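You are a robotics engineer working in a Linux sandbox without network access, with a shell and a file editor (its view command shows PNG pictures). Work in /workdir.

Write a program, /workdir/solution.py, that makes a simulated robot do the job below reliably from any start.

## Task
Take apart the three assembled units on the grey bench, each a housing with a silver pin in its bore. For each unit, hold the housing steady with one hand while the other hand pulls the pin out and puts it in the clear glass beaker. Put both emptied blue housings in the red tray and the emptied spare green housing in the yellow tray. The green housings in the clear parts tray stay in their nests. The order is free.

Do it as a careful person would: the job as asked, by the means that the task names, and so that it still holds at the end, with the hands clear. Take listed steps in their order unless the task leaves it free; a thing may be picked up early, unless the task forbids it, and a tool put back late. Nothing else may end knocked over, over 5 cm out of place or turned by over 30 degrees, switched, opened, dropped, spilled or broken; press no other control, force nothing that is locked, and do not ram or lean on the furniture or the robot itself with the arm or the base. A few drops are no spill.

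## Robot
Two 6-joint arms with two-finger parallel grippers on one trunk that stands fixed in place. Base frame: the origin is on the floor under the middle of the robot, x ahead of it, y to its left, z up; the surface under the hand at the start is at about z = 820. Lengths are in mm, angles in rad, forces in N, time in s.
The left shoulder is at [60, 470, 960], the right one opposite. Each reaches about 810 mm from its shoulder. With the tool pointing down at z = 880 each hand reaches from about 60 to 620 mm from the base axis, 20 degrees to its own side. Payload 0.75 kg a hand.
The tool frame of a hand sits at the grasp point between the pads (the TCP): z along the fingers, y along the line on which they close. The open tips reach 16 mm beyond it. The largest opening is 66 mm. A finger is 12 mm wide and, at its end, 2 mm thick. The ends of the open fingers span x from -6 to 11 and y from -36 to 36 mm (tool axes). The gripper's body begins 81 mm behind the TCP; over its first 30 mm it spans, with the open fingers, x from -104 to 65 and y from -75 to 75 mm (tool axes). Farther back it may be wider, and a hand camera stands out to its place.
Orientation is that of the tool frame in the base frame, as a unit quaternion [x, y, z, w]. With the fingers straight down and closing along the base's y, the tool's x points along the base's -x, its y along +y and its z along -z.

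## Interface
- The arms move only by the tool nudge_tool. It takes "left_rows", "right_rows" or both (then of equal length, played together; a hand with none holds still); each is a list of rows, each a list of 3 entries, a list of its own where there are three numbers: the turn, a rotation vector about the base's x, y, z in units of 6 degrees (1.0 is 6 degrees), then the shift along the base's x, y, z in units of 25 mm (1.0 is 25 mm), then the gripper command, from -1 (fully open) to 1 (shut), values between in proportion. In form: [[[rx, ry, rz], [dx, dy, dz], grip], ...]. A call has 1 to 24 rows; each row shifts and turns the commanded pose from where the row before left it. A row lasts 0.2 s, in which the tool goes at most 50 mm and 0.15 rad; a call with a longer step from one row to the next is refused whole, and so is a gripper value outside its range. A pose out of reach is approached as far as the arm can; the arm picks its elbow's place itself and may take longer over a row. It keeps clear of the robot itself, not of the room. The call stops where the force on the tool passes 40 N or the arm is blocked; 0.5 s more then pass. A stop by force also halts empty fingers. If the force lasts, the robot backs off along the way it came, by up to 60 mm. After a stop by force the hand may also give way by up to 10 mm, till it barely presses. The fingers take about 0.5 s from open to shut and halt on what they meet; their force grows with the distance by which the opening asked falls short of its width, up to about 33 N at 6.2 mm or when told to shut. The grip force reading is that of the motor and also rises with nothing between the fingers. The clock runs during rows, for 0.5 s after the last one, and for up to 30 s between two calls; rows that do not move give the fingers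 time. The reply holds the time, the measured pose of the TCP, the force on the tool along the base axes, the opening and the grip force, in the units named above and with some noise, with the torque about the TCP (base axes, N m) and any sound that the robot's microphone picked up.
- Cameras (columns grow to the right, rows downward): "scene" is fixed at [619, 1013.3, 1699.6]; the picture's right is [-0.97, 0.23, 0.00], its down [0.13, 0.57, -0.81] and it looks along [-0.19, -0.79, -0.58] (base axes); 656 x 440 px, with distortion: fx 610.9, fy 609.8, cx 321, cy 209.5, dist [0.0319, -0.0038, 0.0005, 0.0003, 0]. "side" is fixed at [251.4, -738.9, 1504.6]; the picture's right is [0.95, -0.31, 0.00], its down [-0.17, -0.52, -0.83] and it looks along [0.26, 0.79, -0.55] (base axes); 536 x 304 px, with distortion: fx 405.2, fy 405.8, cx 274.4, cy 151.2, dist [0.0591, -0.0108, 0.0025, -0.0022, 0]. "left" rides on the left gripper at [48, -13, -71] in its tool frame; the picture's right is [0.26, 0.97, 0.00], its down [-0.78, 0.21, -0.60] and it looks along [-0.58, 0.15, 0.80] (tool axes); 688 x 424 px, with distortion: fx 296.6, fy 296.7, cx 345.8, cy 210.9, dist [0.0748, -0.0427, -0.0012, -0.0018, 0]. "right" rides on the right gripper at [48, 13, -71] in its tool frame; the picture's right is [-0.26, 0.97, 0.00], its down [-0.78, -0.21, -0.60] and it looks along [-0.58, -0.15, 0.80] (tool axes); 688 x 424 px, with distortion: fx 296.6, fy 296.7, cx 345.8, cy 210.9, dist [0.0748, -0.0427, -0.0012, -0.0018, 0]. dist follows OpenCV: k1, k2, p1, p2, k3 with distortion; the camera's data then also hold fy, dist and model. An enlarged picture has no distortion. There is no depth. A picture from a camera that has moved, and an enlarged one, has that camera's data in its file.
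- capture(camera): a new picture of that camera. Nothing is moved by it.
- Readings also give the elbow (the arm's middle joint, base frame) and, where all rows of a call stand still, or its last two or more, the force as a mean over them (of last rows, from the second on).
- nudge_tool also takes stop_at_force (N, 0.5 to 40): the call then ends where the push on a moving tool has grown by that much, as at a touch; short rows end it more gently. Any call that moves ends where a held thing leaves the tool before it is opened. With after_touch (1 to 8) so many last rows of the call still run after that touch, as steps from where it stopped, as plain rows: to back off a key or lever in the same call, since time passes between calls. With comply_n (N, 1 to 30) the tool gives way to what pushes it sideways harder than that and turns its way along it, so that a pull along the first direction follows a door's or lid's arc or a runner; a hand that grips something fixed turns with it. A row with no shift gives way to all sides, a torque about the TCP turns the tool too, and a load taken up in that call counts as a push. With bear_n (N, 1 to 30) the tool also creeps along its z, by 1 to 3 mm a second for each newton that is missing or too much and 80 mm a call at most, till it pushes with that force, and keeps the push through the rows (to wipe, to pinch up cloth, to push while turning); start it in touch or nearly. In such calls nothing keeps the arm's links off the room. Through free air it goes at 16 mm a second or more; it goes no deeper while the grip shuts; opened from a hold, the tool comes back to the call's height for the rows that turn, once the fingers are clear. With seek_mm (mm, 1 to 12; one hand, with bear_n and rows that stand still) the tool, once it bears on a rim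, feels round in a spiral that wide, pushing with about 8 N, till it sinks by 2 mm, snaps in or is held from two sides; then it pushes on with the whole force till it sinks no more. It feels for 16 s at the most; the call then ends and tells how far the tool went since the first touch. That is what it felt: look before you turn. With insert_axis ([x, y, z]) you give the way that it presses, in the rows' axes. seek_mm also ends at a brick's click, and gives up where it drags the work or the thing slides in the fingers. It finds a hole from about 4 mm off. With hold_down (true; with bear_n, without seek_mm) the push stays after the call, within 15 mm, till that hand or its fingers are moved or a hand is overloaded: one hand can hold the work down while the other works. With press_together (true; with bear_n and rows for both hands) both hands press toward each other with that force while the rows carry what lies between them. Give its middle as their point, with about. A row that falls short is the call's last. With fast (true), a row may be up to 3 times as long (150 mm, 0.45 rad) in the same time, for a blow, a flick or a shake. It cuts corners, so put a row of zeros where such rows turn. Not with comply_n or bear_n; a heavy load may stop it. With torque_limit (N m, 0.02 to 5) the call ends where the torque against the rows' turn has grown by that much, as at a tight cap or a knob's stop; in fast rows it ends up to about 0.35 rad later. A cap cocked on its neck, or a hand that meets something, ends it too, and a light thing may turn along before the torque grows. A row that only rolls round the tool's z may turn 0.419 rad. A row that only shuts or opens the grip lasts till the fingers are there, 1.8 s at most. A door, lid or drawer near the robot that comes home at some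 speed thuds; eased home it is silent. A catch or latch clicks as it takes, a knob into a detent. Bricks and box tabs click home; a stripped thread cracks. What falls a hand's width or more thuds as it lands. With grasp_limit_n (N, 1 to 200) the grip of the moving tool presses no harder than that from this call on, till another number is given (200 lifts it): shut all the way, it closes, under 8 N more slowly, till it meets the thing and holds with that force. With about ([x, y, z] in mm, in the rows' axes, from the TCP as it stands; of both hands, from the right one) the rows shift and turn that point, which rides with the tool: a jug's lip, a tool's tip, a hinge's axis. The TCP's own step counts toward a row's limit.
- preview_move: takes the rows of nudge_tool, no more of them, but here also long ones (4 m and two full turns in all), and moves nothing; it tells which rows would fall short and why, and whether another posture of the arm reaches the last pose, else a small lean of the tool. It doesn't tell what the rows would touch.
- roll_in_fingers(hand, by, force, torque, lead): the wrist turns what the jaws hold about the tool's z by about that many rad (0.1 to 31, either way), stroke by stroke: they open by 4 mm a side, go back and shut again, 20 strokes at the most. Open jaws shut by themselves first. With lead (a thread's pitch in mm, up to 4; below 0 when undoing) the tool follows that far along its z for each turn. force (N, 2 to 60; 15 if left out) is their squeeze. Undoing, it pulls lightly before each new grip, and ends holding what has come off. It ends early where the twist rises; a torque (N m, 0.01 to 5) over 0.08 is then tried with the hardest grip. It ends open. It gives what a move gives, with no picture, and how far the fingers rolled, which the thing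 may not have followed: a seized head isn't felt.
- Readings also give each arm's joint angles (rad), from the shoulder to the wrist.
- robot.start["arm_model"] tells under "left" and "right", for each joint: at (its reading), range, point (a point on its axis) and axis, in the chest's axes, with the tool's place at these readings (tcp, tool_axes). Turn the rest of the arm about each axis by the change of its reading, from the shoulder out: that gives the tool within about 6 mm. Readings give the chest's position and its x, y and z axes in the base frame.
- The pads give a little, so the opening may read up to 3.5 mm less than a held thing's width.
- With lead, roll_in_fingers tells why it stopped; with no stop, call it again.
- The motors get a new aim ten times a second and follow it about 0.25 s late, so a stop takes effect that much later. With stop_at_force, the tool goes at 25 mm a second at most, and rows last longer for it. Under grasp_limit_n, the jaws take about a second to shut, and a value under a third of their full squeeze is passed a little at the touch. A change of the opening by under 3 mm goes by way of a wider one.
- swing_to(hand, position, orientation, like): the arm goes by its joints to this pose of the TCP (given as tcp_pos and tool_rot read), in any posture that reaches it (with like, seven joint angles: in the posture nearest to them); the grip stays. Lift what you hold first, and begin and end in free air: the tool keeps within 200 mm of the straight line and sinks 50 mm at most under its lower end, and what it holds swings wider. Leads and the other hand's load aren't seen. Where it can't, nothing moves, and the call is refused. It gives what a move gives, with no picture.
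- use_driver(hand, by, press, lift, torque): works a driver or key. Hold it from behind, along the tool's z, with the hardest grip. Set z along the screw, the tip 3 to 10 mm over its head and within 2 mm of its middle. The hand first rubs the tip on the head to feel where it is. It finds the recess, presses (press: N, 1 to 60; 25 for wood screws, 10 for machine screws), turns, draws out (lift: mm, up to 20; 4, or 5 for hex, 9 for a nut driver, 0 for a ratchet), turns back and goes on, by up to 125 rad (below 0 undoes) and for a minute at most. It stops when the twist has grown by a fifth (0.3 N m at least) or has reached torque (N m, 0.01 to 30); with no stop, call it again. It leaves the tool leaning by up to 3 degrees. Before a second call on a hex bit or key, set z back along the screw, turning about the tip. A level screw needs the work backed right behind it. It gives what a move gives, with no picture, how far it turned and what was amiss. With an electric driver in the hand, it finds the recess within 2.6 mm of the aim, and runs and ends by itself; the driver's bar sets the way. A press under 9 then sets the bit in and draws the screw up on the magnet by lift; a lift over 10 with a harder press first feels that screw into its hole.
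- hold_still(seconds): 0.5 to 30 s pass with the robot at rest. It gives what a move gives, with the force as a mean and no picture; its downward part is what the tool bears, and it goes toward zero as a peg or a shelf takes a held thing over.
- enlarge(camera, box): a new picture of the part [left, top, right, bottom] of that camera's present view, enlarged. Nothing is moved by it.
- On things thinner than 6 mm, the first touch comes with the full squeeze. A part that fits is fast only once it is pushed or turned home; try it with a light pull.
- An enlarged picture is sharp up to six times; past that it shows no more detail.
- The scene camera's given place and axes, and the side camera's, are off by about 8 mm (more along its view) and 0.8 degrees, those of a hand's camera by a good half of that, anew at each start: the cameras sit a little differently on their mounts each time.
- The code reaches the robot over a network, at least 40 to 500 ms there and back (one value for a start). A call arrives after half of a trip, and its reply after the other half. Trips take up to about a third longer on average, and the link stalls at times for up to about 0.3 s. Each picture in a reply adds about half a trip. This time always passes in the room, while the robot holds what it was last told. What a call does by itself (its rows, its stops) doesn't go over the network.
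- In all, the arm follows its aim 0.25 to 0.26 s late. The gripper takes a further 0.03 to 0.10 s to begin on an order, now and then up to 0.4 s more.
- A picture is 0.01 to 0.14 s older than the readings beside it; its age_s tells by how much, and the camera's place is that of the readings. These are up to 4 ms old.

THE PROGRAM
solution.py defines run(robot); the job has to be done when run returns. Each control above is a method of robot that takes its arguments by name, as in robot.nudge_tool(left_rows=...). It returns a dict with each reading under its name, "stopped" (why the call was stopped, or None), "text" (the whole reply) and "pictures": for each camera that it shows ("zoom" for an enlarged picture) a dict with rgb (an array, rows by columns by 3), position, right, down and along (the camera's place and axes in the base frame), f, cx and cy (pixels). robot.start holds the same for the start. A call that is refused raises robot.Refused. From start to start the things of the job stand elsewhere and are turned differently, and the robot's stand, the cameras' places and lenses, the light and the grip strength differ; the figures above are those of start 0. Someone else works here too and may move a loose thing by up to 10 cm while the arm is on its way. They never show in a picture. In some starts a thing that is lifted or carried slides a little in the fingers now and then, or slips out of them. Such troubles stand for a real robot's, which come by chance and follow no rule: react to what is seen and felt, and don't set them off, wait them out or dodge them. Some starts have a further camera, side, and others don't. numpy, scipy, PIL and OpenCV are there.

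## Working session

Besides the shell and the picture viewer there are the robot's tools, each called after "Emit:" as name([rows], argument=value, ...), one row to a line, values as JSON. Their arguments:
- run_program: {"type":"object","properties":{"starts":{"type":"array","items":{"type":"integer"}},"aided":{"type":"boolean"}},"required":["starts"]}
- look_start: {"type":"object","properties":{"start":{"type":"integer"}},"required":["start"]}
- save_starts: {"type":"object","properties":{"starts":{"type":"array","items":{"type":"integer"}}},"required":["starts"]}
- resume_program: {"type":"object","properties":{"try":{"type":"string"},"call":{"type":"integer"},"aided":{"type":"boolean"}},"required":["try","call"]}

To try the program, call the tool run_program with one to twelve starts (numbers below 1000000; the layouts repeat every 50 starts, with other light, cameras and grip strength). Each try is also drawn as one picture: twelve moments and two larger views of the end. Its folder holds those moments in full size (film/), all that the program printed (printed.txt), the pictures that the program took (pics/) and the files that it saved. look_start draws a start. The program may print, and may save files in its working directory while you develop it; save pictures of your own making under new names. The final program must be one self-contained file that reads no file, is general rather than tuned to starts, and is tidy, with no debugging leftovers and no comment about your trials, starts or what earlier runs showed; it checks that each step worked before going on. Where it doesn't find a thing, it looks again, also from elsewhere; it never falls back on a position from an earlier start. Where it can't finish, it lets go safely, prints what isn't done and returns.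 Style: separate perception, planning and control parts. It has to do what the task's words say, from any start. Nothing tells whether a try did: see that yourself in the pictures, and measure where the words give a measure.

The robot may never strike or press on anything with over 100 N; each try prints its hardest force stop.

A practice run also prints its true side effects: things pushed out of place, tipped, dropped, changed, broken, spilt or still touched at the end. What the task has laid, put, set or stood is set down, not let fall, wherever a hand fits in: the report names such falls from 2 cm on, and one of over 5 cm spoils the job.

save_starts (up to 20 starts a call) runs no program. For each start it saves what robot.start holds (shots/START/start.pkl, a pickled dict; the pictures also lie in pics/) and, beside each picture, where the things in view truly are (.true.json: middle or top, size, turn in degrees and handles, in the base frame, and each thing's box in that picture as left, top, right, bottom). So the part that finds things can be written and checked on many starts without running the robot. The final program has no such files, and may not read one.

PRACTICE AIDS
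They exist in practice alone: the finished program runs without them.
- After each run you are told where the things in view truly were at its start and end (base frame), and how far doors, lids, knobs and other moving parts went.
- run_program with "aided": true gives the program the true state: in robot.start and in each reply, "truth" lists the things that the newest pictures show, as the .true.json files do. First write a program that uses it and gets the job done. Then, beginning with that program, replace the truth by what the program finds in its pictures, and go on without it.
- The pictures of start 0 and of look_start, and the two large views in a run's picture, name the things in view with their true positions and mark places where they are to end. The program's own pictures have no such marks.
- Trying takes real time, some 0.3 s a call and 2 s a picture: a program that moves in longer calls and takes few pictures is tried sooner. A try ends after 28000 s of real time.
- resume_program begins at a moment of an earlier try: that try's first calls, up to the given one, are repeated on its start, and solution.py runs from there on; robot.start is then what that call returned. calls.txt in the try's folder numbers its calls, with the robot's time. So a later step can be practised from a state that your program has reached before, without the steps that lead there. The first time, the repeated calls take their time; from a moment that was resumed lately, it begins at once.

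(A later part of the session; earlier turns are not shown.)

```bash
cd /workdir; sed -n 1,300p src/e_plan.py
```

```text
# ======================================================================================
# Planning: room to move
# ======================================================================================

LOWEST_JOINTS = np.array([-170.0, -90.0, 14.0, -168.0, 8.0, -172.0])
HIGHEST_JOINTS = np.array([170.0, 80.5, 163.0, 168.0, 124.0, 172.0])
CLUTTER_HEIGHT = 68.0  # of the switch boxes and plugs that stand beside the trays
BARE_AHEAD, BARE_ASIDE = 125.0, 255.0  # how far from the units' middle the bench is free of them
EXTENT = {"blue": (29, 24, 57), "green": (29, 24, 48), "beaker": (40, 40, 95),
          "red": (63, 95, 35), "yellow": (63, 95, 35)}
TRAVEL_GAP = 22.0


def skin(corners, spacing):
    """Points spread over the surface of a convex part."""
    points = []
    for first, second, third in corners[ConvexHull(corners).simplices]:
        count = int(max(length(second - first), length(third - first), length(third - second)) / spacing * 1.5) + 1
        points += [first + (i * (second - first) + j * (third - first)) / count
                   for i in range(count + 1) for j in range(count + 1 - i)]
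    points = np.vstack([corners, points])
    return points[np.unique(np.round(points / spacing), axis=0, return_index=True)[1]]


@functools.lru_cache(maxsize=None)
def hand_skin(side):
    """Surface points of a shut hand in the tool frame, and which way each moves as it opens."""
    parts = [(skin(part, 9.0), 0) for part in body_parts(side)]
    parts += [(skin(part, spacing), sign)
              for sign in (-1, 1) for part, spacing in zip(finger_parts(sign), (3.5, 8.0))]
    return (np.vstack([points for points, _ in parts]),
            np.concatenate([np.full(len(points), sign) for points, sign in parts]))


def hand_points(arm, opening):
    points, signs = hand_skin(arm.side)
    return points + np.outer(signs, [0, opening / 2, 0])


FOREARM_SKIN = np.vstack([circle(30.0, z, 10) for z in np.arange(0, FOREARM + 30, 20)])
HOUSING_SKIN = {colour: np.vstack([skin(part, 6.0) for part in SOLIDS[colour]]) for colour in TRAY_FOR}
PIN_SKIN = {colour: skin(PIN_SOLID[colour], 6.0) for colour in TRAY_FOR}


def load_skin(load):
    return load.grip.place((HOUSING_SKIN if load.housing else PIN_SKIN)[load.colour])


def arm_cloud(arm, posture, opening):
    """The hand and forearm, ready for distance queries."""
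    forearm = arm.linkage.forearm(posture + arm.errors[:6]).place(FOREARM_SKIN)
    return cKDTree(np.vstack([arm.pose_at(posture).place(hand_points(arm, opening)), forearm]))


def thing_gap(thing, points):
    """The least distance of points, given in a thing's frame, from its walls and top."""
    def prism(sideways, top):
        above = points[:, 2] - top
        return (np.hypot(np.maximum(sideways, 0), np.maximum(above, 0))
                + np.minimum(np.maximum(sideways, above), 0)).min()

    radius = np.hypot(points[:, 0], points[:, 1])
    if thing.kind == "beaker":
        return prism(np.maximum(BEAKER_BORE - radius, radius - BEAKER_SPOUT), BEAKER_HEIGHT + 1)
    if thing.kind not in TRAY_FOR:
        inset = TRAY_TAPER * np.clip(1 - points[:, 2] / TRAY_HEIGHT, 0, 1) + 1
        return prism(np.abs(rectangle_gap(points, TRAY_WIDTH, TRAY_LENGTH, 12) + inset) - 1.5, TRAY_HEIGHT)
    return min(prism(rectangle_gap(points, FLANGE_LENGTH, FLANGE_WIDTH, 8), FLANGE_HEIGHT),
               prism(radius - BOSS_RADIUS[thing.kind], BOSS_HEIGHT[thing.kind]),
               prism(radius - PIN_RADIUS, PIN_LENGTH[thing.kind] * thing.with_pin))


def allowed(posture, spare=4.0):
    return bool(np.all(posture > LOWEST_JOINTS + spare) and np.all(posture < HIGHEST_JOINTS - spare / 2))


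def strain(posture):
    """Grows as the elbow or the wrist comes close to straight, where the arm is hard to steer."""
    return max(0, 40 - posture[2]) / 10 + max(0, 34 - posture[2]) / 2 + max(0, 28 - posture[4]) / 10 + abs(posture[3]) / 200


def straight(arm, poses, step=12.0):
    """The postures that take the fingertips along straight lines from the first pose to the last."""
    postures = []
    for start, end in zip(poses, poses[1:]):
        tips = start.place(TIPS)
        shift, rotation = end.place(TIPS) - tips, turn_between(start.R, end.R)
        count = int(max(length(shift), 3 * length(rotation)) / step) + 1
        postures += [arm.posture_for(start.turned(share * rotation, tips).shifted(share * shift))
                     for share in np.arange(1, count + 1) / count]
    return postures


class Room:
    """The space that one arm has among the things and, if asked, beside the other arm."""

    def __init__(self, world, arm, without=(), beside_other=False):
        self.arm, self.row = arm, world.row
        self.things = [(thing, thing.footing) for thing in world.things
                       if thing not in without and not thing.carried]
        self.trays = [tray.footing for tray in world.all_of(*TRAY_FOR.values())]
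        other = world.other(arm)
        self.partner = arm_cloud(other, other.posture, other.opening) if beside_other else None

    def gap(self, pose, opening, load=None, airborne=False):
        """The hand's clearance, up to 30. Unless airborne, its fingertips and load may be on the bench."""
        own = hand_points(self.arm, opening)
        points = pose.place(own if load is None else np.vstack([own, load]))
        heights = points[:, 2] if airborne else points[:len(own)][own[:, 2] < -25, 2]
        gaps = [30.0, heights.min() - BENCH]
        if self.partner is not None:
            gaps.append(self.partner.query(points, distance_upper_bound=30)[0].min())
        low = points[points[:, 2] < BENCH + BEAKER_HEIGHT + 30]
        for thing, footing in self.things:
            local = footing.local(low)
            close = (np.abs(local) < np.add(EXTENT[thing.kind], 30)).all(1)
            if close.any():
                gaps.append(thing_gap(thing, local[close]))
        return min(min(gaps), self.clutter_gap(low))

    def clutter_gap(self, points):
        """Away from the units and outside the trays, the bench is not known to be bare."""
        if self.row is not None:
            ahead, aside = (points[:, :2] - self.row).T
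            points = points[(ahead > BARE_AHEAD) & (np.abs(aside) > BARE_ASIDE)]
        for tray in self.trays if len(points) else ():
            points = points[rectangle_gap(tray.local(points), TRAY_WIDTH, TRAY_LENGTH, 12) > 15]
        return points[:, 2].min(initial=np.inf) - BENCH - CLUTTER_HEIGHT

    def admits(self, pose):
        """Whether the hand, as it is now, can wait in this pose."""
        load = self.arm.load and load_skin(self.arm.load)
        return self.effort([pose]) < np.inf and self.gap(pose, self.arm.opening, load, airborne=True) > 12

    def effort(self, poses):
        """The arm's strain in these poses; infinite if one of them is out of reach."""
        postures = [self.arm.posture_for(pose) for pose in poses]
        return max(map(strain, postures)) if all(map(allowed, postures)) else np.inf

    def cost(self, poses, opening, least, load=None):
        """The strain and risk of a straight path; infinite if out of reach or with less than the least gap."""
        if self.effort(poses) == np.inf or self.gap(poses[-1], opening, load) < least:
            return np.inf
        postures = [self.arm.posture_for(poses[0])] + straight(self.arm, poses, 20.0)
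        if not all(map(allowed, postures)) or np.abs(np.diff(postures, axis=0)).max() > 35:
            return np.inf
        narrowest = np.inf
        for posture in postures[::-1]:
            narrowest = min(narrowest, self.gap(self.arm.pose_at(posture), opening, load))
            if narrowest < least:
                return np.inf
        return max(map(strain, postures)) + max(0, least + 8 - narrowest) / 4


def parked(arm):
    """A posture in which the arm hides nothing and is in nobody's way."""
    return np.array([-55.0 * arm.side, -20.0, 108.0, 0.0, 85.0, 0.0])


def route(world, arm, goal):
    """Postures that take the arm through free air to a goal posture."""
    room = Room(world, arm, beside_other=True)
    load = load_skin(arm.load) if arm.load else None

    def gap(posture):
        return room.gap(arm.pose_at(posture), arm.opening, load, airborne=True)

    def between(start, end):
        points = [arm.pose_at(posture).p for posture in np.linspace(start, end, 6)]
        distance = np.linalg.norm(np.diff(points, axis=0), axis=1).sum()
        return list(np.linspace(start, end, int(max(distance / 28, np.abs(end - start).max() / 5)) + 2)[1:])

    def raised(posture, angle):
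        return [posture - [0, angle, 0, 0, 0, 0]] if angle else []

    needed = min(TRAVEL_GAP, gap(arm.posture) - 2, gap(goal) - 2)
    best = (-np.inf, None)
    for detour in ([], [parked(arm)]):
        for first, last in ((0, 0), (0, 8), (8, 0), (8, 8), (16, 16), (26, 26)):
            stops = [arm.posture] + raised(arm.posture, first) + detour + raised(goal, last) + [goal]
            postures = [posture for pair in zip(stops, stops[1:]) for posture in between(*pair)]
            narrowest = min(map(gap, postures))
            if narrowest >= needed:
                return postures
            best = max(best, (narrowest, postures), key=lambda option: option[0])
    if best[0] < min(6.0, needed - 4):
        raise Setback(f"the {arm.name} arm has no free way")
    return best[1]


# ======================================================================================
# Planning: grips and placements
# ======================================================================================

FLANGE_GRIP, FLANGE_TILT = 15.5, 46.0  # how far before the bore the holder's fingertips stay; its lean
PIN_GRIP = 9.0  # how far below its top a pin is gripped
PIN_TILTS = (42, 47, 52, 57, 62)  # a steeper hand would meet the holder
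PIN_OPENING, BOSS_OPENING, RELEASE_OPENING = 46.0, 58.0, 29.5
PULL = 20.0  # how far a pin's foot is lifted above the bore or the rim: it may have slid in the fingers
PIN_LEAN, WALL_PUSH = 7.0, 1.5  # of a pin as it is let go at the beaker's wall


@dataclass(eq=False)
class Reach:
    """An arm's way to a thing: tool poses in the frame of the thing's footing. The hand looks from the
    first stop, works at the last, and leaves by way of the exits."""
    arm: Arm
    stops: list
    opening: float
    cost: float
    exits: tuple = ()


def cheapest(options, work_out):
    """The cheapest result of work_out(*details) over (bound, *details); no result costs less than its bound."""
    best = None
    for bound, *details in sorted(options, key=lambda option: option[0]):
        if bound == np.inf or (best and bound > best.cost - 0.15):
            break
        result = work_out(*details)
        if result and result.cost < (best.cost if best else np.inf):
            best = result
    return best


def hand_pose(point, heading, tilt, at=PADS, roll=0):
    """The tool with its point `at` on a world point and its fingers leaning toward a heading."""
    axes = turn([0, 0, heading]) @ turn([0, 180 - tilt, 0]) @ turn([0, 0, roll])
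    return Pose(point - axes @ at, axes)


def holding_upright(grip, point, heading):
    """The tool that faces a heading and has what it holds at `grip` upright on a point."""
    held = grip.inverse()
    return standing(*point[:2], heading - bearing(held.R[:, 2]), point[2]) @ held


def headings(arm, point, widest, step):
    """Headings round the one straight away from the shoulder."""
    return bearing(point - arm.linkage.shoulder) + np.arange(-widest, widest + 1, step)


def approach(room, footing, grasp, opening, extra=0.0, least=6.0):
    """A reach that ends in a grasp pose and starts where the hand's camera shows the thing."""
    ahead, standoff = grasp.R[:, 2], max(0, grasp.place(TIPS)[2] - footing.p[2] - 10)
    near = grasp.shifted(12 * UP - 22 * ahead)
    cost = room.cost([near, grasp], opening, least)

    def work_out(hover, effort):
        if room.cost([hover, near], opening, least + 3) < np.inf:
            stops = [footing.inverse() @ pose for pose in (hover, near, grasp)]
            return Reach(room.arm, stops, opening, effort + extra)
        return None

    options = []
    for rank, (lean, back, up) in enumerate(((16, 70, 25), (8, 80, 22), (16, 40, 65), (0, 85, 15), (6, 20, 80))):
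        hover = grasp.turned(lean * grasp.R[:, 1], grasp.place(TIPS)).shifted(up * UP - (back + standoff) * ahead)
        effort = max(cost, room.effort([hover])) + 0.3 * rank
        options.append((effort + extra, hover, effort))
    return cheapest(options, work_out)


def lookouts(world, arm, tool, point):
    """Poses, turned much like this one, in which the camera shows a point clear of the fingers and load."""
    room, row = Room(world, arm, beside_other=True), -0.46 if arm.load else -0.34

    def lookout(across, lean):
        leaning, ray = tool.turned(lean * tool.R[:, 1], point), np.array([across * arm.side, row, 1.0])
        return leaning.shifted(point - (leaning @ arm.mount).place(180 * ray / length(ray)))

    choices = ((lookout(across, lean) for lean in (12, 6, 0, -6)) for across in (-0.3, 0.53))
    return [pose for poses in choices for pose in itertools.islice(filter(room.admits, poses), 1)]


def in_line_with(footing, hand):
    """A housing's footing once the fingers have turned its flange square to them."""
    return standing(*footing.p[:2], footing.yaw + wrap(bearing(hand.R[:, 2]) - footing.yaw, 180), footing.p[2])


def plan_hold(world, arm, unit, footing):
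    """The way to pinch one end of the flange, which leaves the pin free for the other hand."""
    room = Room(world, arm, [unit])
    options = []
    for end, skew in itertools.product((0, 180), (0, -7, 7, -13, 13)):
        heading = footing.yaw + end + skew
        if abs(wrap(heading + 90 * arm.side)) < 75:
            tips = footing.p - FLANGE_GRIP * along(heading) + (FLANGE_HEIGHT + 3.5) * UP
            grasp = hand_pose(tips, heading, FLANGE_TILT, TIPS)
            options.append((room.effort([grasp]) + (skew / 10) ** 2, grasp, (skew / 10) ** 2))
    return cheapest(options, lambda grasp, extra: approach(room, footing, grasp, FULL_OPENING, extra))


def plan_pull(world, arm, unit, footing, hold, tilt_costs):
    """The way to grip the pin near its top and lift it clear of the bore, beside the holder."""
    room = Room(world, arm, [unit])
    holder = arm_cloud(hold.arm, hold.arm.posture_for(footing @ hold.stops[-1]), FLANGE_WIDTH)
    footing = in_line_with(footing, footing @ hold.stops[-1])
    hand = hand_points(arm, PIN_OPENING)
    point = footing.p + (PIN_LENGTH[unit.kind] - PIN_GRIP) * UP
```

```bash
cd /workdir; sed -n 300,570p src/e_plan.py; cat src/f_drive.py
```

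```text
    def crowding(poses):
        gap = min(holder.query(pose.place(hand), distance_upper_bound=21)[0].min() for pose in poses)
        return max(0, 20 - gap) / 3 if gap > 11 else np.inf

    def work_out(grasp, exits, tilt):
        leaving = room.cost([grasp] + exits, 2 * PIN_RADIUS, 6.0, grasp.local(footing.place(PIN_SKIN[unit.kind])))
        reach = approach(room, footing, grasp, PIN_OPENING) if leaving < np.inf else None
        if reach:
            reach.cost = (max(reach.cost, leaving) + tilt_costs[tilt]
                          + crowding([footing @ pose for pose in reach.stops] + exits))
            reach.exits = [footing.inverse() @ pose for pose in exits]
        return reach

    options = []
    for tilt, heading in itertools.product(tilt_costs, headings(arm, point, 48, 12)):
        grasp = hand_pose(point, heading, tilt)
        lifted = grasp.shifted((BOSS_HEIGHT[unit.kind] + PULL) * UP)
        exits = [lifted, lifted.shifted(35 * UP - 30 * along(heading))]
        effort = room.effort([grasp] + exits)
        if effort < np.inf:
            options.append((effort + tilt_costs[tilt] + crowding([grasp]), grasp, exits, tilt))
    return cheapest(options, work_out)


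def landing_levels(pins, spot, margins):
    """How high a pin would land on some others at this bearing, were it thicker by each margin."""
    points = np.vstack([np.zeros((0, 3))] + [pin.pose().place(PIN_SKIN[pin.colour]) for pin in pins])
    gaps = np.linalg.norm((points - AT_WALL * along(spot))[:, :2], axis=1) - PIN_RADIUS
    return np.array([points[gaps < margin, 2].max(initial=BEAKER_FLOOR) for margin in margins])


def drop_spots(pins, blocked=()):
    """Bearings along the beaker's wall, each with a cost for how high this pin and the next may land."""
    def likely_level(spot, others):
        return landing_levels(others, spot, (-1, 1, 3, 5, 7)).mean()

    spots = range(0, 360, 10)
    levels = {spot: likely_level(spot, pins) for spot in spots if all(abs(wrap(spot - bad)) > 25 for bad in blocked)}
    if len(pins) == 1:
        for spot, level in levels.items():
            landed = Pin("blue", np.r_[AT_WALL * along(spot) + (level + PIN_LENGTH["blue"] / 2) * UP, UP])
            levels[spot] += min(likely_level(last, pins + [landed]) for last in spots[::2])
    costs = {}
    for spot in sorted(levels, key=levels.get):
        if len(costs) < 6 and all(abs(wrap(spot - other)) > (15 if pins else 55) for other in costs):
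            costs[spot] = (levels[spot] - min(levels.values())) / 4
    return costs


def plan_drop(world, arm, colour, grip, spots, beside_other=False):
    """The way that lowers a pin, held at `grip` in the tool frame, deepest into the beaker.

    The pin leans inward as it is let go, so that it lands on its inner edge and rocks toward the wall.
    """
    beaker = world.the("beaker")
    centre = standing(*beaker.pose.p[:2])
    room = Room(world, arm, [beaker], beside_other)
    pin = grip.place(PIN_SKIN[colour])
    fingers = hand_points(arm, RELEASE_OPENING)
    fingers = fingers[fingers[:, 2] > -60]
    summit, = landing_levels(world.dropped, 0, [np.inf])
    aside = np.interp(summit, (65, 90), (3, AT_WALL - 2))  # over the rim; a high pile is passed at the wall

    def on_spot(spot, heading):
        foot = centre.p + AT_WALL * along(spot)
        return holding_upright(grip, foot, heading).turned(PIN_LEAN * along(spot - 90), foot)

    def over_rim(spot, heading, lean):
        upright = holding_upright(grip, centre.p + (BEAKER_HEIGHT + PULL) * UP + aside * along(spot), heading)
        return upright.turned(lean * along(heading - 90), upright.place(PADS))

    def work_out(spot, heading, foot, lean, extra):
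        above, down = over_rim(spot, heading, lean), on_spot(spot, heading).shifted(foot * UP)
        stops = [above.shifted(5 * UP - 60 * along(heading)), above, down.shifted(max(8, 70 - foot) * UP),
                 down.shifted(WALL_PUSH * along(spot))]
        cost = room.cost(stops, RELEASE_OPENING, 10.0, pin) + extra
        return Reach(arm, [centre.inverse() @ pose for pose in stops], RELEASE_OPENING, cost)

    options = []
    for spot, heading in itertools.product(spots, headings(arm, centre.p, 48, 12)):
        effort = room.effort([on_spot(spot, heading).shifted(70 * UP)])
        if effort == np.inf:
            continue
        points, foot = centre.local(on_spot(spot, heading).place(fingers)), 80.0
        pile, = landing_levels(world.dropped, spot, [-1])
        while foot > pile + 5 and thing_gap(beaker, points + (foot - 2) * UP) > 1.5:
            foot -= 2
        for lean in (0, 6, 12):
            extra = spots[spot] + foot / 5 + lean / 8
            options.append((max(effort, room.effort([over_rim(spot, heading, lean)])) + extra,
                            spot, heading, foot, lean, extra))
    return cheapest(options, work_out)


def plan_fetch(world, pin):
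    """The grip near either end of a stray pin from which it can be put in the beaker."""
    spots = drop_spots(world.dropped)

    def end_grasp(heading, tilt, roll):
        return hand_pose((pin.size - PIN_GRIP - 2) * UP, heading, tilt, roll=roll)

    @functools.lru_cache(maxsize=None)
    def dropping_cost(arm, tilt, roll):
        dropping = plan_drop(world, arm, pin.colour, end_grasp(0, tilt, roll).inverse(), spots)
        return dropping.cost if dropping else np.inf

    def work_out(room, grasp, extra):
        return (approach(room, pin.footing, grasp, PIN_OPENING, extra, 3.0)
                or approach(room, pin.footing, grasp, PIN_OPENING - 10, extra + 4, 1.0))

    options = []
    for arm, end, heading, tilt, roll in itertools.product(world.arms.values(), (1, -1), range(0, 360, 15),
                                                           (42, 52, 62, 72, 82, 90), (0, 180)):
        room, grasp = Room(world, arm), pin.pose(end) @ end_grasp(heading, tilt, roll)
        if abs(grasp.R[2, 1]) < 0.27 and grasp.R[2, 2] < -0.4 and room.effort([grasp]) < np.inf:
            extra = dropping_cost(arm, tilt, roll) + roll / 90 + 20 * abs(grasp.R[2, 1])
            options.append((room.effort([grasp]) + extra, room, grasp, extra))
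    return cheapest(options, work_out)


def boss_grasps(arm, housing, tilts):
    point = housing.footing.p + (FLANGE_HEIGHT + 10) * UP
    return [(hand_pose(point, heading, tilt), tilt) for tilt in tilts for heading in headings(arm, point, 60, 20)]


@dataclass(eq=False)
class Parting:
    """How a unit is taken apart; if there is a slide, it first takes the unit to the footing."""
    unit: Thing
    footing: Pose
    hold: Reach
    pull: Reach
    cost: float
    slide: Reach = None


class PartingPlanner:
    """Chooses the next unit, which hand holds it and which pulls, and where to slide it if need be."""

    def __init__(self, world):
        self.world, spots = world, drop_spots(world.dropped)
        self.units = [unit for unit in world.all_of(*TRAY_FOR) if unit.with_pin]
        self.tilt_costs = {}
        for colour, arm in itertools.product({unit.kind for unit in self.units}, world.arms.values()):
            drops = {tilt: plan_drop(world, arm, colour,
                                     hand_pose((PIN_LENGTH[colour] - PIN_GRIP) * UP, 0, tilt).inverse(),
                                     spots) for tilt in PIN_TILTS}
            risk = 5.0 if colour == "green" and not world.dropped else 0.0  # the short pin topples when alone
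            self.tilt_costs[colour, arm] = {tilt: drop.cost + risk for tilt, drop in drops.items() if drop}

    def next(self):
        in_place = cheapest([(0, unit, unit.footing) for unit in self.units], self.at)
        if in_place and in_place.cost < self.least_cost(in_place.unit) + 7:
            return in_place
        return min(filter(None, (in_place, self.after_slide())), key=lambda parting: parting.cost, default=None)

    def least_cost(self, unit):
        return min((cost for arm in self.world.arms.values() for cost in self.tilt_costs[unit.kind, arm].values()),
                   default=np.inf)

    def at(self, unit, footing):
        def with_puller(puller):
            hold = plan_hold(self.world, self.world.other(puller), unit, footing)
            pull = hold and plan_pull(self.world, puller, unit, footing, hold, self.tilt_costs[unit.kind, puller])
            return pull and Parting(unit, footing, hold, pull, hold.cost + pull.cost)

        return cheapest([(min(self.tilt_costs[unit.kind, arm].values(), default=np.inf), arm)
                         for arm in self.world.arms.values()], with_puller)

    def after_slide(self):
        def work_out(unit, goal, effort):
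            parting = self.at(unit, goal) if self.free_to_slide(unit, goal) else None
            if parting:
                parting.slide, parting.cost = self.slide_grip(unit, goal), parting.cost + effort
            return parting if parting and parting.slide else None

        options = []
        for unit in self.units:
            start, square = unit.footing, wrap(90 - unit.footing.yaw, 180)
            for dx, dy, twist in itertools.product((0, -22, -44, 30), (0, -35, 35, -70, 70, -120, 120, -180, 180),
                                                   (square, square - 25, square + 25)):
                effort = 2 + length([dx, dy, twist]) / 40
                if start.p[0] + dx > self.world.row[0] - 50:
                    goal = standing(start.p[0] + dx, start.p[1] + dy, start.yaw + twist)
                    options.append((self.least_cost(unit) + 2.5 + effort, unit, goal, effort))
        return cheapest(options, work_out)

    def free_to_slide(self, unit, goal):
        change = unit.footing.change_to(goal)
        points = np.vstack([unit.footing.varied(share * change).place(HOUSING_SKIN[unit.kind][::3])
                            for share in np.linspace(0.2, 1, 9)])
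        return all(thing_gap(thing, thing.footing.local(points)) > 10
                   for thing in self.world.things if thing is not unit)

    def slide_grip(self, unit, goal):
        start = unit.footing

        def work_out(room, grasp):
            reach = approach(room, start, grasp, BOSS_OPENING)
            if reach:
                reach.cost += room.cost([grasp] + [goal @ pose for pose in reach.stops[::-1]], BOSS_OPENING, 6.0)
            return reach

        rooms = [Room(self.world, arm, [unit]) for arm in self.world.arms.values()]
        return cheapest([(room.effort([grasp]) + room.effort([goal @ start.inverse() @ grasp]), room, grasp)
                         for room in rooms for grasp, _ in boss_grasps(room.arm, unit, (15, 30))], work_out)


def plan_set_down(world, arm, housing, grip):
    """The way that sets a housing, held at `grip` in the tool frame, on the floor of its tray."""
    tray = world.the(TRAY_FOR[housing.kind])
    footing = tray.footing
    room = Room(world, arm, [housing])
    load, opening = grip.place(HOUSING_SKIN[housing.kind]), 2 * BOSS_RADIUS[housing.kind] + 12
    more_to_come = any(not tray.holds(other.pose.p) for other in world.all_of(housing.kind) if other is not housing)

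    def work_out(stops):
        return Reach(arm, [footing.inverse() @ pose for pose in stops], opening, room.cost(stops, opening, 5.0, load))

    options = []
    for x, y in itertools.product((0, -12, 12, -21, 21), (-46, 46) if more_to_come else (0, -25, 25, -48, 48)):
        spot = footing.place([x, y, TRAY_FLOOR])
        for heading in headings(arm, spot, 60, 20):
            down = holding_upright(grip, spot, heading)
            stops = [down.shifted((TRAY_HEIGHT + 35) * UP - 25 * along(heading)), down.shifted((TRAY_HEIGHT + 12) * UP), down]
            options.append((room.effort(stops), stops))
    return cheapest(options, work_out)


def plan_pick_up(world, housing):
    """The grip on an empty housing's boss from which its tray can be reached best."""
    tray = world.the(TRAY_FOR[housing.kind])
    for arm in sorted(world.arms.values(), key=lambda arm: length(tray.pose.p - arm.linkage.shoulder)):
        room = Room(world, arm, [housing])

        @functools.lru_cache(maxsize=None)
        def placing_cost(tilt):
            placing = plan_set_down(world, arm, housing, hand_pose((FLANGE_HEIGHT + 10) * UP, 0, tilt).inverse())
            return placing.cost if placing else np.inf

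        def work_out(grasp):
            pick = approach(room, housing.footing, grasp, BOSS_OPENING)
            placing = pick and plan_set_down(world, arm, housing, pick.stops[-1].inverse())
            return placing and Reach(arm, pick.stops, pick.opening, pick.cost + placing.cost)

        best = cheapest([(room.effort([grasp]) + placing_cost(tilt) + 0.3, grasp)
                         for grasp, tilt in boss_grasps(arm, housing, (12, 22, 31, 39, 45))], work_out)
        if best:
            return best
    return None


def plan_put_aside(world, arm, load):
    """The way that stands a hand's load on a bare place of the bench."""
    room = Room(world, arm, beside_other=True)

    def work_out(stops):
        return Reach(arm, stops, FULL_OPENING, room.cost(stops, FULL_OPENING, 10.0, load_skin(load)))

    options = []
    for ahead, aside in itertools.product((0, -40), range(-200, 201, 40)):
        spot = np.r_[world.row + [ahead, aside], BENCH]
        for heading in headings(arm, spot, 40, 20):
            down = holding_upright(load.grip, spot, heading)
            options.append((room.effort([down.shifted(70 * UP), down]), [down.shifted(70 * UP), down]))
    return cheapest(options, work_out)


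# ======================================================================================
# Control: single motions
# ======================================================================================

ROW_SHIFT, ROW_TURN, ROWS_PER_CALL = 25.0, 6.0, 24  # a row's units, and the most rows in a call
LONGEST_SHIFT, LONGEST_TURN = 45.0, 7.5
STRETCHED = 35.0  # with the elbow bent less than this, friction alone can read as a stopping force
MOST_TRIM = 0.5  # of a joint's aim; it bounds the push of a hand that is blocked


def give(arm, posture):
    """How far weight takes each joint past its aim, and the play that friction leaves it either way."""
    levers = arm.linkage.levers(posture)
    return (np.array([0, 2.3, 1.0, 5.8, 3.3, 0]) * levers,
            np.array([0.19, 0.59, 0.31, 0.21, 0.28, 0.28]) + np.array([0, 1.06, 0.56, 0, 0, 0]) * np.abs(levers))


def resting_aim(arm):
    """The commanded pose that just bears the arm's weight where it is."""
    return arm.linkage.tool(arm.posture - give(arm, arm.posture)[0])


def grips(arm, width):
    """Whether the fingers rest on something this wide; their pads give a little."""
    return width - 4.5 < arm.opening < width + 3


class Driver:
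    """Moves the arms and takes pictures, and keeps the world up to date with both."""

    def __init__(self, robot, world):
        self.robot, self.world = robot, world
        self.read(robot.start)
        self.grip, self.shut, self.aim, self.trim, self.trail, self.stated_mount = {}, {}, {}, {}, {}, {}
        for name, arm in world.arms.items():
            self.grip[arm], self.shut[arm] = -1.0, False
            self.aim[arm] = resting_aim(arm)  # the commanded pose
            self.trim[arm] = np.zeros(6)  # what the joints have lately needed beyond their give
            self.trail[arm] = []  # the poses by which the hand came in among the things
            camera = View(robot.start["pictures"][name], arm).stated
            arm.mount = self.stated_mount[arm] = arm.pose.inverse() @ camera

    def read(self, reply):
        for name, arm in self.world.arms.items():
            tool = Pose(np.array(reply[name + "_tcp_pos"], float),
                        Rotation.from_quat(reply[name + "_tool_rot"]).as_matrix())
            self.world.arm_moved(arm, arm.linkage.posture(tool))
            arm.opening = reply[name + "_grip_width"]
        return reply

    def send(self, arm, aims, restarts=2):
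        """Take the arm's aim through these poses, and make sure that the hand keeps its load."""
        steps = []
        for start, end in zip([self.aim[arm]] + aims, aims):
            change = start.change_to(end)
            parts = int(max(length(change[:3]) / LONGEST_TURN, length(change[3:]) / LONGEST_SHIFT)) + 1
            steps += [change / parts] * parts
        for first in range(0, len(steps), ROWS_PER_CALL):
            batch = steps[first:first + ROWS_PER_CALL]
            rows = [[(step[:3] / ROW_TURN).tolist(), (step[3:] / ROW_SHIFT).tolist(), self.grip[arm]]
                    for step in batch]
            try:
                reply = self.read(self.robot.nudge_tool(**{arm.name + "_rows": rows}))
            except self.robot.Refused as refusal:
                raise Setback(f"the {arm.name} arm refused a move: {refusal}") from refusal
            self.aim[arm], stopped = functools.reduce(Pose.varied, batch, self.aim[arm]), reply["stopped"] or ""
            if stopped:
                self.aim[arm], self.trim[arm] = resting_aim(arm), np.zeros(6)
            if arm.load and ("left the tool" in stopped or not grips(arm, arm.load.width)):
                self.world.unload(arm)
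                raise Setback(f"the {arm.name} hand lost its load")
            if "force" in stopped and restarts and arm.posture[2] < STRETCHED:
                reached = np.argmin([length(aim.p - self.aim[arm].p) for aim in aims])
                self.send(arm, aims[reached:], restarts - 1)
                return
            if stopped:
                raise Setback(f"the {arm.name} arm was {stopped}")

    def play(self, arm, postures):
        """Pass through postures, taking up each joint's play where it changes direction."""
        previous, (sag, play) = arm.posture, give(arm, arm.posture)
        lead = np.clip(arm.linkage.posture(self.aim[arm]) + sag - self.trim[arm] - previous, -play, play)
        self.trim[arm] *= np.exp(-np.abs(postures[-1] - previous).max() / 40)
        aims = []
        for posture in postures:
            sag, play = give(arm, posture)
            lead = np.clip(lead + 15 * (posture - previous), -play, play)
            aims.append(arm.linkage.tool(posture - sag + self.trim[arm] + lead))
            previous = posture
        self.send(arm, aims)

    def fly(self, arm, postures):
        """Move through free air, where any miss shows that the aim is not quite where it is reckoned."""
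        self.play(arm, postures)
        miss = arm.linkage.tool(postures[-1]).change_to(arm.linkage.tool(arm.posture))
        self.aim[arm] = self.aim[arm].varied(miss * (0.3 if length(miss[3:]) < 6 else 0.8))

    def go(self, arm, pose, within=None, step=12.0, tries=5):
        """Move the tool along a straight line, then close the gap that friction has left.

        Returns what remains of the gap at the fingertips.
        """
        for _ in range(1 + tries if within else 1):
            postures = straight(arm, [arm.pose, pose], step)
            if not all(allowed(posture, spare=0) for posture in postures):
                raise Setback(f"the {arm.name} arm cannot follow its path")
            self.play(arm, postures)
            self.trim[arm] = np.clip(self.trim[arm] + (postures[-1] - arm.posture) / 2, -MOST_TRIM, MOST_TRIM)
            miss = length(arm.pose.place(TIPS) - pose.place(TIPS))
            if within and miss < within and length(turn_between(arm.pose.R, pose.R)) < within:
                break
        return miss

    def advance(self, arm, pose, within, step=8.0):
        """Go in among the things, and remember the way back."""
        self.trail[arm].append(arm.pose)
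        if self.go(arm, pose, within, step) > within + 4:
            raise Setback(f"the {arm.name} hand did not get to its place")

    def lower(self, arm, pose):
        """Go down in short stages, so as not to press on what is in the way; return the height that is left."""
        start = arm.pose
        self.trail[arm].append(start)
        change = start.change_to(pose)
        stages = int(length(change[3:]) / 7) + 1
        for share in np.arange(1, stages + 1) / stages:
            stop = start.varied(share * change)
            self.go(arm, stop, within=3.0 if share < 1 else 2.0, step=7.0, tries=1)
            if arm.pose.place(TIPS)[2] > stop.place(TIPS)[2] + 3.5:
                height = arm.pose.place(TIPS)[2] - pose.place(TIPS)[2]
                self.relax(arm, 0.7)
                return height
        return 0.0

    def retreat(self, arm):
        while self.trail[arm]:
            self.go(arm, self.trail[arm].pop(), within=6.0, step=10.0, tries=3)

    def relax(self, arm, share=1.0):
        """Give up a share of the push on what the hand touches."""
        self.trim[arm] *= 1 - share
        self.send(arm, [self.aim[arm].varied(share * self.aim[arm].change_to(resting_aim(arm)))])

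    def touch_down(self, arm, depth):
        """Rest the hand lightly on what is less than this depth below."""
        goal = arm.pose.shifted(-depth * UP)
        for share in (0.7, 0.4, 0.2):
            self.go(arm, goal, step=4.0)
            touch = arm.pose.place(TIPS)[2]
            self.relax(arm, share)
            if arm.pose.place(TIPS)[2] < min(touch + 1, goal.place(TIPS)[2] + 0.8 * depth):
                return

    def aim_opening(self, arm, opening, shut=False):
        """Set the opening that the fingers take during the next move."""
        self.grip[arm], self.shut[arm] = 1 - 2 * opening / FULL_OPENING, shut

    def set_opening(self, arm, opening, shut=False):
        """Open or shut the fingers; return the width at which they came to rest."""
        self.aim_opening(arm, opening, shut)
        self.send(arm, [self.aim[arm]])
        return arm.opening

    def picture(self, name):
        """A new view from a hand's camera or a fixed one."""
        picture = self.robot.capture(camera=name)["pictures"][name]
        if name not in SIDES:
            return View(picture, self.world.cameras[name])
        arm = self.world.arms[name]
        view = View(picture, arm)
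        view.posture = arm.linkage.posture(view.stated @ self.stated_mount[arm].inverse())
        self.world.arm_moved(arm, view.posture)
        arm.hide_fingers(view)
        return view

    def close_up(self, name, point, reach):
        """An enlarged view from a fixed camera of what lies within reach of a point."""
        camera = self.world.cameras[name]
        size = camera.overview.size
        half = size / size[1] * min(reach * camera.overview.scale_at(point), size[1] / 2)
        middle = np.clip(camera.overview.pixels(point), half, size - half)
        corners = [int(value) for value in np.r_[middle - half, middle + half]]
        return View(self.robot.enlarge(camera=name, box=corners)["pictures"]["zoom"], camera)

    def look(self, name):
        view = self.picture(name)
        self.world.observe(view)
        return view
```

```bash
cd /workdir; cat src/z_dev.py; cat dev/rep.py; cat dev/tr.sh; ls runs; ls dev
```

```text
# ---------------- development only ----------------
import pickle, time, traceback
np.set_printoptions(precision=1, suppress=True, linewidth=220)
KIND = {'bearing housing': 'blue', 'spare bearing housing': 'green', 'reject tray': 'red', 'hold tray': 'yellow', 'lab beaker': 'beaker'}
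LOG = []
LINES = []
def say(*a):
    LINES.append(f'[{len(LOG)}] ' + ' '.join(str(x) for x in a))
    if VERBOSE: print(LINES[-1], flush=True)
VERBOSE = False
class Tap:
    def __init__(s, robot):
        s.r = robot; s.start = robot.start; s.Refused = robot.Refused
    def __getattr__(s, name):
        def call(**kw):
            try: r = getattr(s.r, name)(**kw)
            except s.Refused as e:
                LOG.append((name, kw, str(e))); say('REFUSED', e); raise
            e = dict(r); e['pictures'] = {k: dict(p, rgb=cv2.imencode('.png', np.asarray(p['rgb'], np.uint8))[1]) for k, p in r.get('pictures', {}).items()} if name in ('capture', 'enlarge') else {}
            LOG.append((name, kw, e))
            if r.get('stopped'): say('STOP', r['stopped'])
            elif any(w in r.get('text', '') for w in ('sound', 'thud', 'click', 'heard')): say('SOUND', [l for l in r['text'].split('\n') if any(w in l for w in ('sound', 'thud', 'click', 'heard'))])
            return r
        return call
def truth_now():
    for name, kw, e in LOG[::-1]:
        if isinstance(e, dict) and e.get('truth'): return e['truth']
    return []
def vs_truth(thing):
    c = [t for t in truth_now() if KIND.get(t['name']) == thing.kind]
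    if not c: return ''
    t = min(c, key=lambda t: length(np.array(t['centre'][:2]) - thing.pose.p[:2]))
    d = thing.pose.p[:2] - t['centre'][:2] - (thing.kind == 'beaker') * 2 * along(t['yaw'])[:2]
    return f"d{d} y{wrap(thing.pose.yaw - t['yaw'], 180):.0f}" if thing.kind != 'beaker' else f'd{d}'
def wrapm(cls, name, after=None, before=None):
    f = getattr(cls, name)
    def g(*a, **k):
        if before: before(*a, **k)
        r = f(*a, **k)
        if after: after(r, *a, **k)
        return r
    setattr(cls, name, g)
def camname(view): return getattr(view.camera, 'name', 'fixed')
SNAP = {}
def snap(w, v, *a):
    SNAP[v.index] = dict(things=[(t.kind, t.base.p, t.base.R, t.errors.copy(), t.with_pin, t.carried, w.estimator.slots[t]) for t in w.things], row=w.row, pins=[[(p.colour, p.lie.copy(), p.located) for p in L] for L in (w.dropped, w.strays)],
        loads={n: (a.load.colour, a.load.grip.p, a.load.grip.R, w.things.index(a.load.housing) if a.load.housing else None) for n, a in w.arms.items() if a.load},
        arms={n: (a.errors.copy(), a.mount.p, a.mount.R, a.posture.copy(), a.opening) for n, a in w.arms.items()},
        cams={n: c.errors.copy() for n, c in w.cameras.items()}, cov=w.estimator.covariance.astype(np.float64).copy())
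wrapm(View, '__init__', after=lambda r, v, *a, **k: setattr(v, 'index', len(LOG)))
wrapm(World, 'observe', before=snap, after=lambda r, w, v: say('  see', camname(v), f'#{v.index}', ' | '.join(f'{t.kind}{"" if t.measured_in is v else "?"} {t.pose.p} {vs_truth(t)}' for t in w.things if t.seen_in is v)))
wrapm(World, 'find_beaker', after=lambda r, w, v: say('  beaker', [(t.pose.p, vs_truth(t)) for t in w.all_of('beaker')]))
wrapm(World, 'put', before=lambda w, t, p, s: say('  put', t.kind, t.pose.p, '->', p.p, round(p.yaw)))
_fit_mount = fit_mount
def fit_mount(views, nominal):
    m, share = _fit_mount(views, nominal); say('  mount', nominal.change_to(m), round(share, 2)); return m, share
def _setback(s, msg):
    Exception.__init__(s, msg); say('SETBACK', msg)
Setback.__init__ = _setback
for _n in [n for n, f in vars(Job).items() if callable(f) and not n.startswith('_') and n not in ('travel', 'park', 'reach_for', 'confirm', 'arrive', 'watch', 'check_load', 'shut_on', 'next_step', 'let_go', 'look_round', 'clear_hands', 'plan_drop', 'look_into_beaker', 'close_ups', 'open_steps', 'release', 'lift', 'undone', 'work', 'shows_pin')]:
    wrapm(Job, _n, before=lambda j, *a, _n=_n, **k: say(_n.upper(), *[getattr(x, 'name', None) or getattr(x, 'kind', None) or getattr(getattr(x, 'arm', None), 'name', '') for x in a], f'cpu {time.process_time():.0f}'))
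wrapm(Driver, 'set_opening', after=lambda r, d, arm, o, **k: say('  opening', arm.name, o, '->', r))
GO = [0]
wrapm(Driver, 'go', before=lambda *a, **k: GO.__setitem__(0, len(LOG)), after=lambda r, d, arm, pose, within=None, *a, **k: within and within < 4 and say('  go', arm.name, f'x{len(LOG) - GO[0]} {r:.1f}', arm.pose.place(TIPS) - pose.place(TIPS)))
def true_pins():
    T = truth_now(); B = [t for t in T if t['name'] == 'lab beaker']
    return [((np.subtract(t['centre'], B[0]['centre'][:2] + [820]) - 2 * along(B[0]['yaw'])).round().astype(int).tolist(), t['tilt']) for t in T if 'pin' in t['name']] if B else None
wrapm(World, 'follow_dropped', after=lambda r, w, v: w.dropped and say('  pins', [(p.colour[0], p.lie[:3].round().astype(int).tolist(), int(np.degrees(np.arccos(min(1, abs(p.lie[5])))))) for p in w.dropped], len(v), [round(e, 2) for e in EV[-5:]], EV.clear() or '', 'true', [p for p in true_pins() or [] if length(p[0][:2]) < 40]))
wrapm(Driver, 'touch_down', before=lambda d, arm, depth: say('  touch from', arm.pose.place(TIPS)), after=lambda r, d, arm, depth: say('  touch to', arm.pose.place(TIPS), 'F', LOG[-2][2][arm.name + '_wrist_force'], LOG[-1][2][arm.name + '_wrist_force']))
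EV = []
_best_lie = best_lie
def best_lie(*a):
    r = _best_lie(*a); EV.append(float(r[1])); return r
_bore = bore_evidence
def bore_evidence(*a):
    r = _bore(*a); say('  bore', round(r, 2)); return r
wrapm(World, 'find_stray', after=lambda r, w, pin, views, middle, reach: say('  stray', middle, r, round(EV.pop(), 2), pin.lie[:3], (pin.lie[3:] * 10), [(t['centre'], t['tilt'], t['yaw']) for t in truth_now() if 'pin' in t['name']] if r else ''))
wrapm(Driver, 'lower', after=lambda r, d, arm, pose: say('  lower', round(r, 1), 'foot', round((arm.pose @ arm.load.grip).p[2] - BENCH)))
def last_pins():
    out = {}
    for name, kw, e in LOG[::-1]:
        T = isinstance(e, dict) and e.get('truth') or []; B = [t for t in T if t['name'] == 'lab beaker']
        for kind, count in (('aluminium pin', 2), ('short aluminium pin', 1)):
            P = [t for t in T if t['name'] == kind]
            if B and len(P) == count and kind not in out: out[kind] = [f"r{length(np.subtract(t['centre'], B[0]['centre'])[:2]):.0f} z{t['centre'][2] - 820:.0f} t{t['tilt']}" for t in P]
    return sum(out.values(), [])
SAB = dict(pin=3, housing=2)
_send = Driver.send
RNG = np.random.default_rng(int(time.time() * 1000) % 100000)
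def send(d, arm, aims, restarts=2):
    load = arm.load
    kind = load and ('housing' if load.housing else 'pin')
    if load and SAB[kind] > 0:
        if not hasattr(load, 'fuse'): load.fuse = RNG.integers(0, 7 if kind == 'pin' else 5) if load.colour + kind != getattr(d, 'last_sab', '') else -1; d.last_sab = ''
        load.fuse -= 1
        if load.fuse == -1 and len(aims) > 0:
            SAB[kind] -= 1; d.last_sab = load.colour + kind
            cut = int(RNG.integers(len(aims) // 2, len(aims))) + 1
            _send(d, arm, aims[:cut]); say('SABOTAGE', kind, (arm.pose @ load.grip).p)
            d.robot.nudge_tool(**{arm.name + '_rows': [[[0, 0, 0], [0, 0, 0], 1 - 2 * (load.width + 6) / 66]]})
            aims = [d.aim[arm]] * 3
    return _send(d, arm, aims, restarts)
Driver.send = send
TILES = True
wrapm(Job, 'finish', after=lambda r, j: TILES and [j.close_ups(m, SEARCH_REACH + 30) for m in SEARCH_PLACES])
_run = run
def run(robot):
    try: _run(Tap(robot))
    except Exception: say('CRASH', traceback.format_exc()); print('CRASH')
    finally:
        if not VERBOSE:
            print('PINS', last_pins())
            print([l[:80] for l in LINES if 'SETBACK' in l or 'SOUND' in l or ('STOP' in l and 'left the tool' not in l) or 'SABO' in l])
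            start = dict(robot.start)
            pickle.dump((start, LOG, SNAP), open('log.pkl', 'wb')); open('trace.txt', 'w').write('\n'.join(LINES) + '\n')
"""replay helpers: exec this after load"""
import glob,pickle,json,sys,time,os
exec(''.join(open(f).read() for f in sorted(glob.glob('/workdir/src/[a-z]_*.py'))))
VERBOSE=True
def load(run):
    d=glob.glob(f'/workdir/runs/{run}*')[0] if not os.path.isdir(run) else run
    r=pickle.load(open(d+'/log.pkl','rb'))
    return (list(r)+[{}])[:3]
def pic(e):
    (k,p),=e['pictures'].items()
    return dict(p,rgb=cv2.imdecode(p['rgb'],1))
class Replay:
    """returns the logged replies in order; extra or missing moves are skipped over"""
    class Refused(Exception): pass
    def __init__(s,start,log): s.start=start; s.log=log; s.i=0
    def __getattr__(s,name):
        def call(**kw):
            if name in('capture','enlarge'):
                while s.log[s.i][0] not in('capture','enlarge'): s.i+=1
            elif s.i>=len(s.log) or s.log[s.i][0]!=name: return dict(s.log[s.i-1][2],stopped=None,pictures={})
            n,k,e=s.log[s.i]; s.i+=1
            return dict(e,pictures={k:dict(p,rgb=cv2.imdecode(p['rgb'],1)) for k,p in e['pictures'].items()})
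        return call
def nominal(c):
    S=START[0]; return Pose(np.array(S[c+'_tcp_pos']),Rotation.from_quat(S[c+'_tool_rot']).as_matrix()).inverse()@View(S['pictures'][c],None).stated
START=[None]
def restore(start,log,snap,index):
    START[0]=start
    S=snap[index]; w=World(start)
    for kind,p,R,err,wp,car,slot in S['things']:
        t=w.add(kind,Pose(p,R)); t.errors=err.copy(); t.with_pin=wp; t.carried=car; w.estimator.slots[t]=slot
    for n,(err,mp,mR,post,op) in S['arms'].items():
        a=w.arms[n]; a.errors=err.copy(); a.mount=Pose(mp,mR); a.posture=post; a.opening=op
    for n,e in S['cams'].items(): w.cameras[n].errors=e.copy()
    w.estimator.covariance=S['cov'].copy(); w.row=S['row']
    LOG[:]=log[:index]
    w.dropped,w.strays=[[Pin(*p) for p in L] for L in S.get('pins',[[],[]])]
    for n,(col,p,R,k) in S.get('loads',{}).items(): w.arms[n].load=Load(col,Pose(p,R),None if k is None else w.things[k])
    if 'loads' not in S:
        for a in w.arms.values():
            if 22<a.opening<25: a.load=Load('blue',hand_pose(48*UP,0,44).inverse())
    return w,view_at(w,log,index)
def view_at(w,log,index):
    name,kw,e=log[index-1]; c=kw['camera']
    if c in SIDES:
        a=w.arms[c]; v=View(pic(e),a); v.posture=a.linkage.posture(v.stated@nominal(c).inverse()); a.hide_fingers(v)
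    else: v=View(pic(e),w.cameras[c])
    v.index=index; return v
def canvas(v,k=1): return cv2.resize(np.clip(v.image,0,255).astype(np.uint8)[...,::-1],None,fx=k,fy=k,interpolation=cv2.INTER_CUBIC).copy()
def poly(im,px,col,k=1,hull=True):
    px=px[(px>-3000).all(1)]
    if len(px)<3: return
    q=(((px+.5)*k-.5)*16).astype(np.int32)
    cv2.polylines(im,[cv2.convexHull(q) if hull else q],True,col,1,cv2.LINE_AA,4)
def overlay(w,v,k=1,im=None):
    im=canvas(v,k) if im is None else im
    cs,_=cv2.findContours(v.hidden.astype(np.uint8),cv2.RETR_LIST,cv2.CHAIN_APPROX_SIMPLE); cv2.drawContours(im,[(c*k).astype(np.int32) for c in cs],-1,(255,200,0),1)
    for t in w.things:
        col=(255,0,255) if t.seen_in is v else (255,255,255)
        parts=[RIM,circle(24,BEAKER_FLOOR)] if t.kind=='beaker' else SOLIDS[t.kind]+([PIN_SOLID[t.kind]] if t.with_pin else [])
        for part in parts: poly(im,v.pixels(t.pose.place(part)),col,k)
    cv2.putText(im,str(v.index),(3,14),0,0.5,(0,255,255),1)
    return im
def mosaic(ims,n,out='/workdir/dev/m.png',sc=1):
    ims=[cv2.resize(i,None,fx=sc,fy=sc,interpolation=cv2.INTER_AREA) for i in ims]
    h=max(i.shape[0] for i in ims); w=max(i.shape[1] for i in ims)
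    M=np.zeros((h*((len(ims)+n-1)//n),w*n,3),np.uint8)
    for k,i in enumerate(ims): M[k//n*h:k//n*h+i.shape[0],k%n*w:k%n*w+i.shape[1]]=i
    cv2.imwrite(out,M)
#!/bin/bash
# tr.sh run [from] : short trace
awk -v f=${2:-0} '{n=substr($1,2)+0} n>=f || $1 !~ /^\[/' /workdir/runs/$1*/trace.txt | grep -v 'REACH_FOR\|CONFIRM\|~~~\|\^\^\|r = f(\|in g$' | sed -E 's/ \[[-0-9. ]+\] d\[/ [/g; s/  +/ /g; s/\[ /[/g' | cut -c1-${3:-170}
003_start11
004_start4
005_start11
006_start1
007_start12
008_start12
009_start12
009_start5
010_start0
010_start3
011_start0
012_start0
013_start0
014_start0
015_start0
016_start0
016_start1
016_start2
016_start3
017_start0
017_start1
017_start2
017_start4
017_start5
017_start6
018_start0
018_start3
018_start4
018_start7
018_start8
018_start9
019_start10
019_start11
019_start12
019_start13
019_start14
019_start15
019_start16
019_start17
019_start18
019_start19
019_start20
019_start21
020_start22
020_start23
020_start24
020_start25
020_start26
020_start27
020_start28
020_start29
020_start60
020_start61
020_start62
020_start67
021_start25
021_start26
021_start28
021_start63
021_start64
021_start67
022_start50
022_start52
022_start54
022_start56
022_start58
022_start59
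cat.py
cu.pkl
det.py
drops.py
e1.py
e2.py
e3.py
e4.py
e5.py
e6.py
ed.py
err.py
err0.py
err2.py
err_1.pkl
f0.png
f1.png
fing.py
fr.py
gmodel.py
inn_017_start1.pkl
inn_017_start2.pkl
jo.py
kin.py
lead.pkl
lead.py
lead2.py
lead3.pkl
lead3.py
lead4.py
lead5.py
lead6.py
lib0.py
load.py
m.png
m1.png
m2.png
m3.png
mk.sh
mkcu.py
mos.py
moves.py
old_head.py
old_perc.py
ov.py
p0.txt
p1.txt
pinf.py
reobs.py
rep.py
s_blue0.png
s_blue1.png
s_green0.png
s_green1.png
shape.py
show.py
show2.py
src_020
srv0.py
srv1.py
t0.png
t1.png
t2.png
t3.png
t4.png
t5.png
t_cu.py
t_depth.py
t_fetch.py
t_fol.py
t_inn.py
t_inn2.py
t_inn3.py
t_perc.py
t_pin.py
t_pin2.py
t_plan.py
t_rim.py
t_rim2.py
t_slip.py
t_spout.py
t_sur.py
t_top.py
tr.sh
tray.py
two.py
vis0.py
x_drop.py
xd.sh
```

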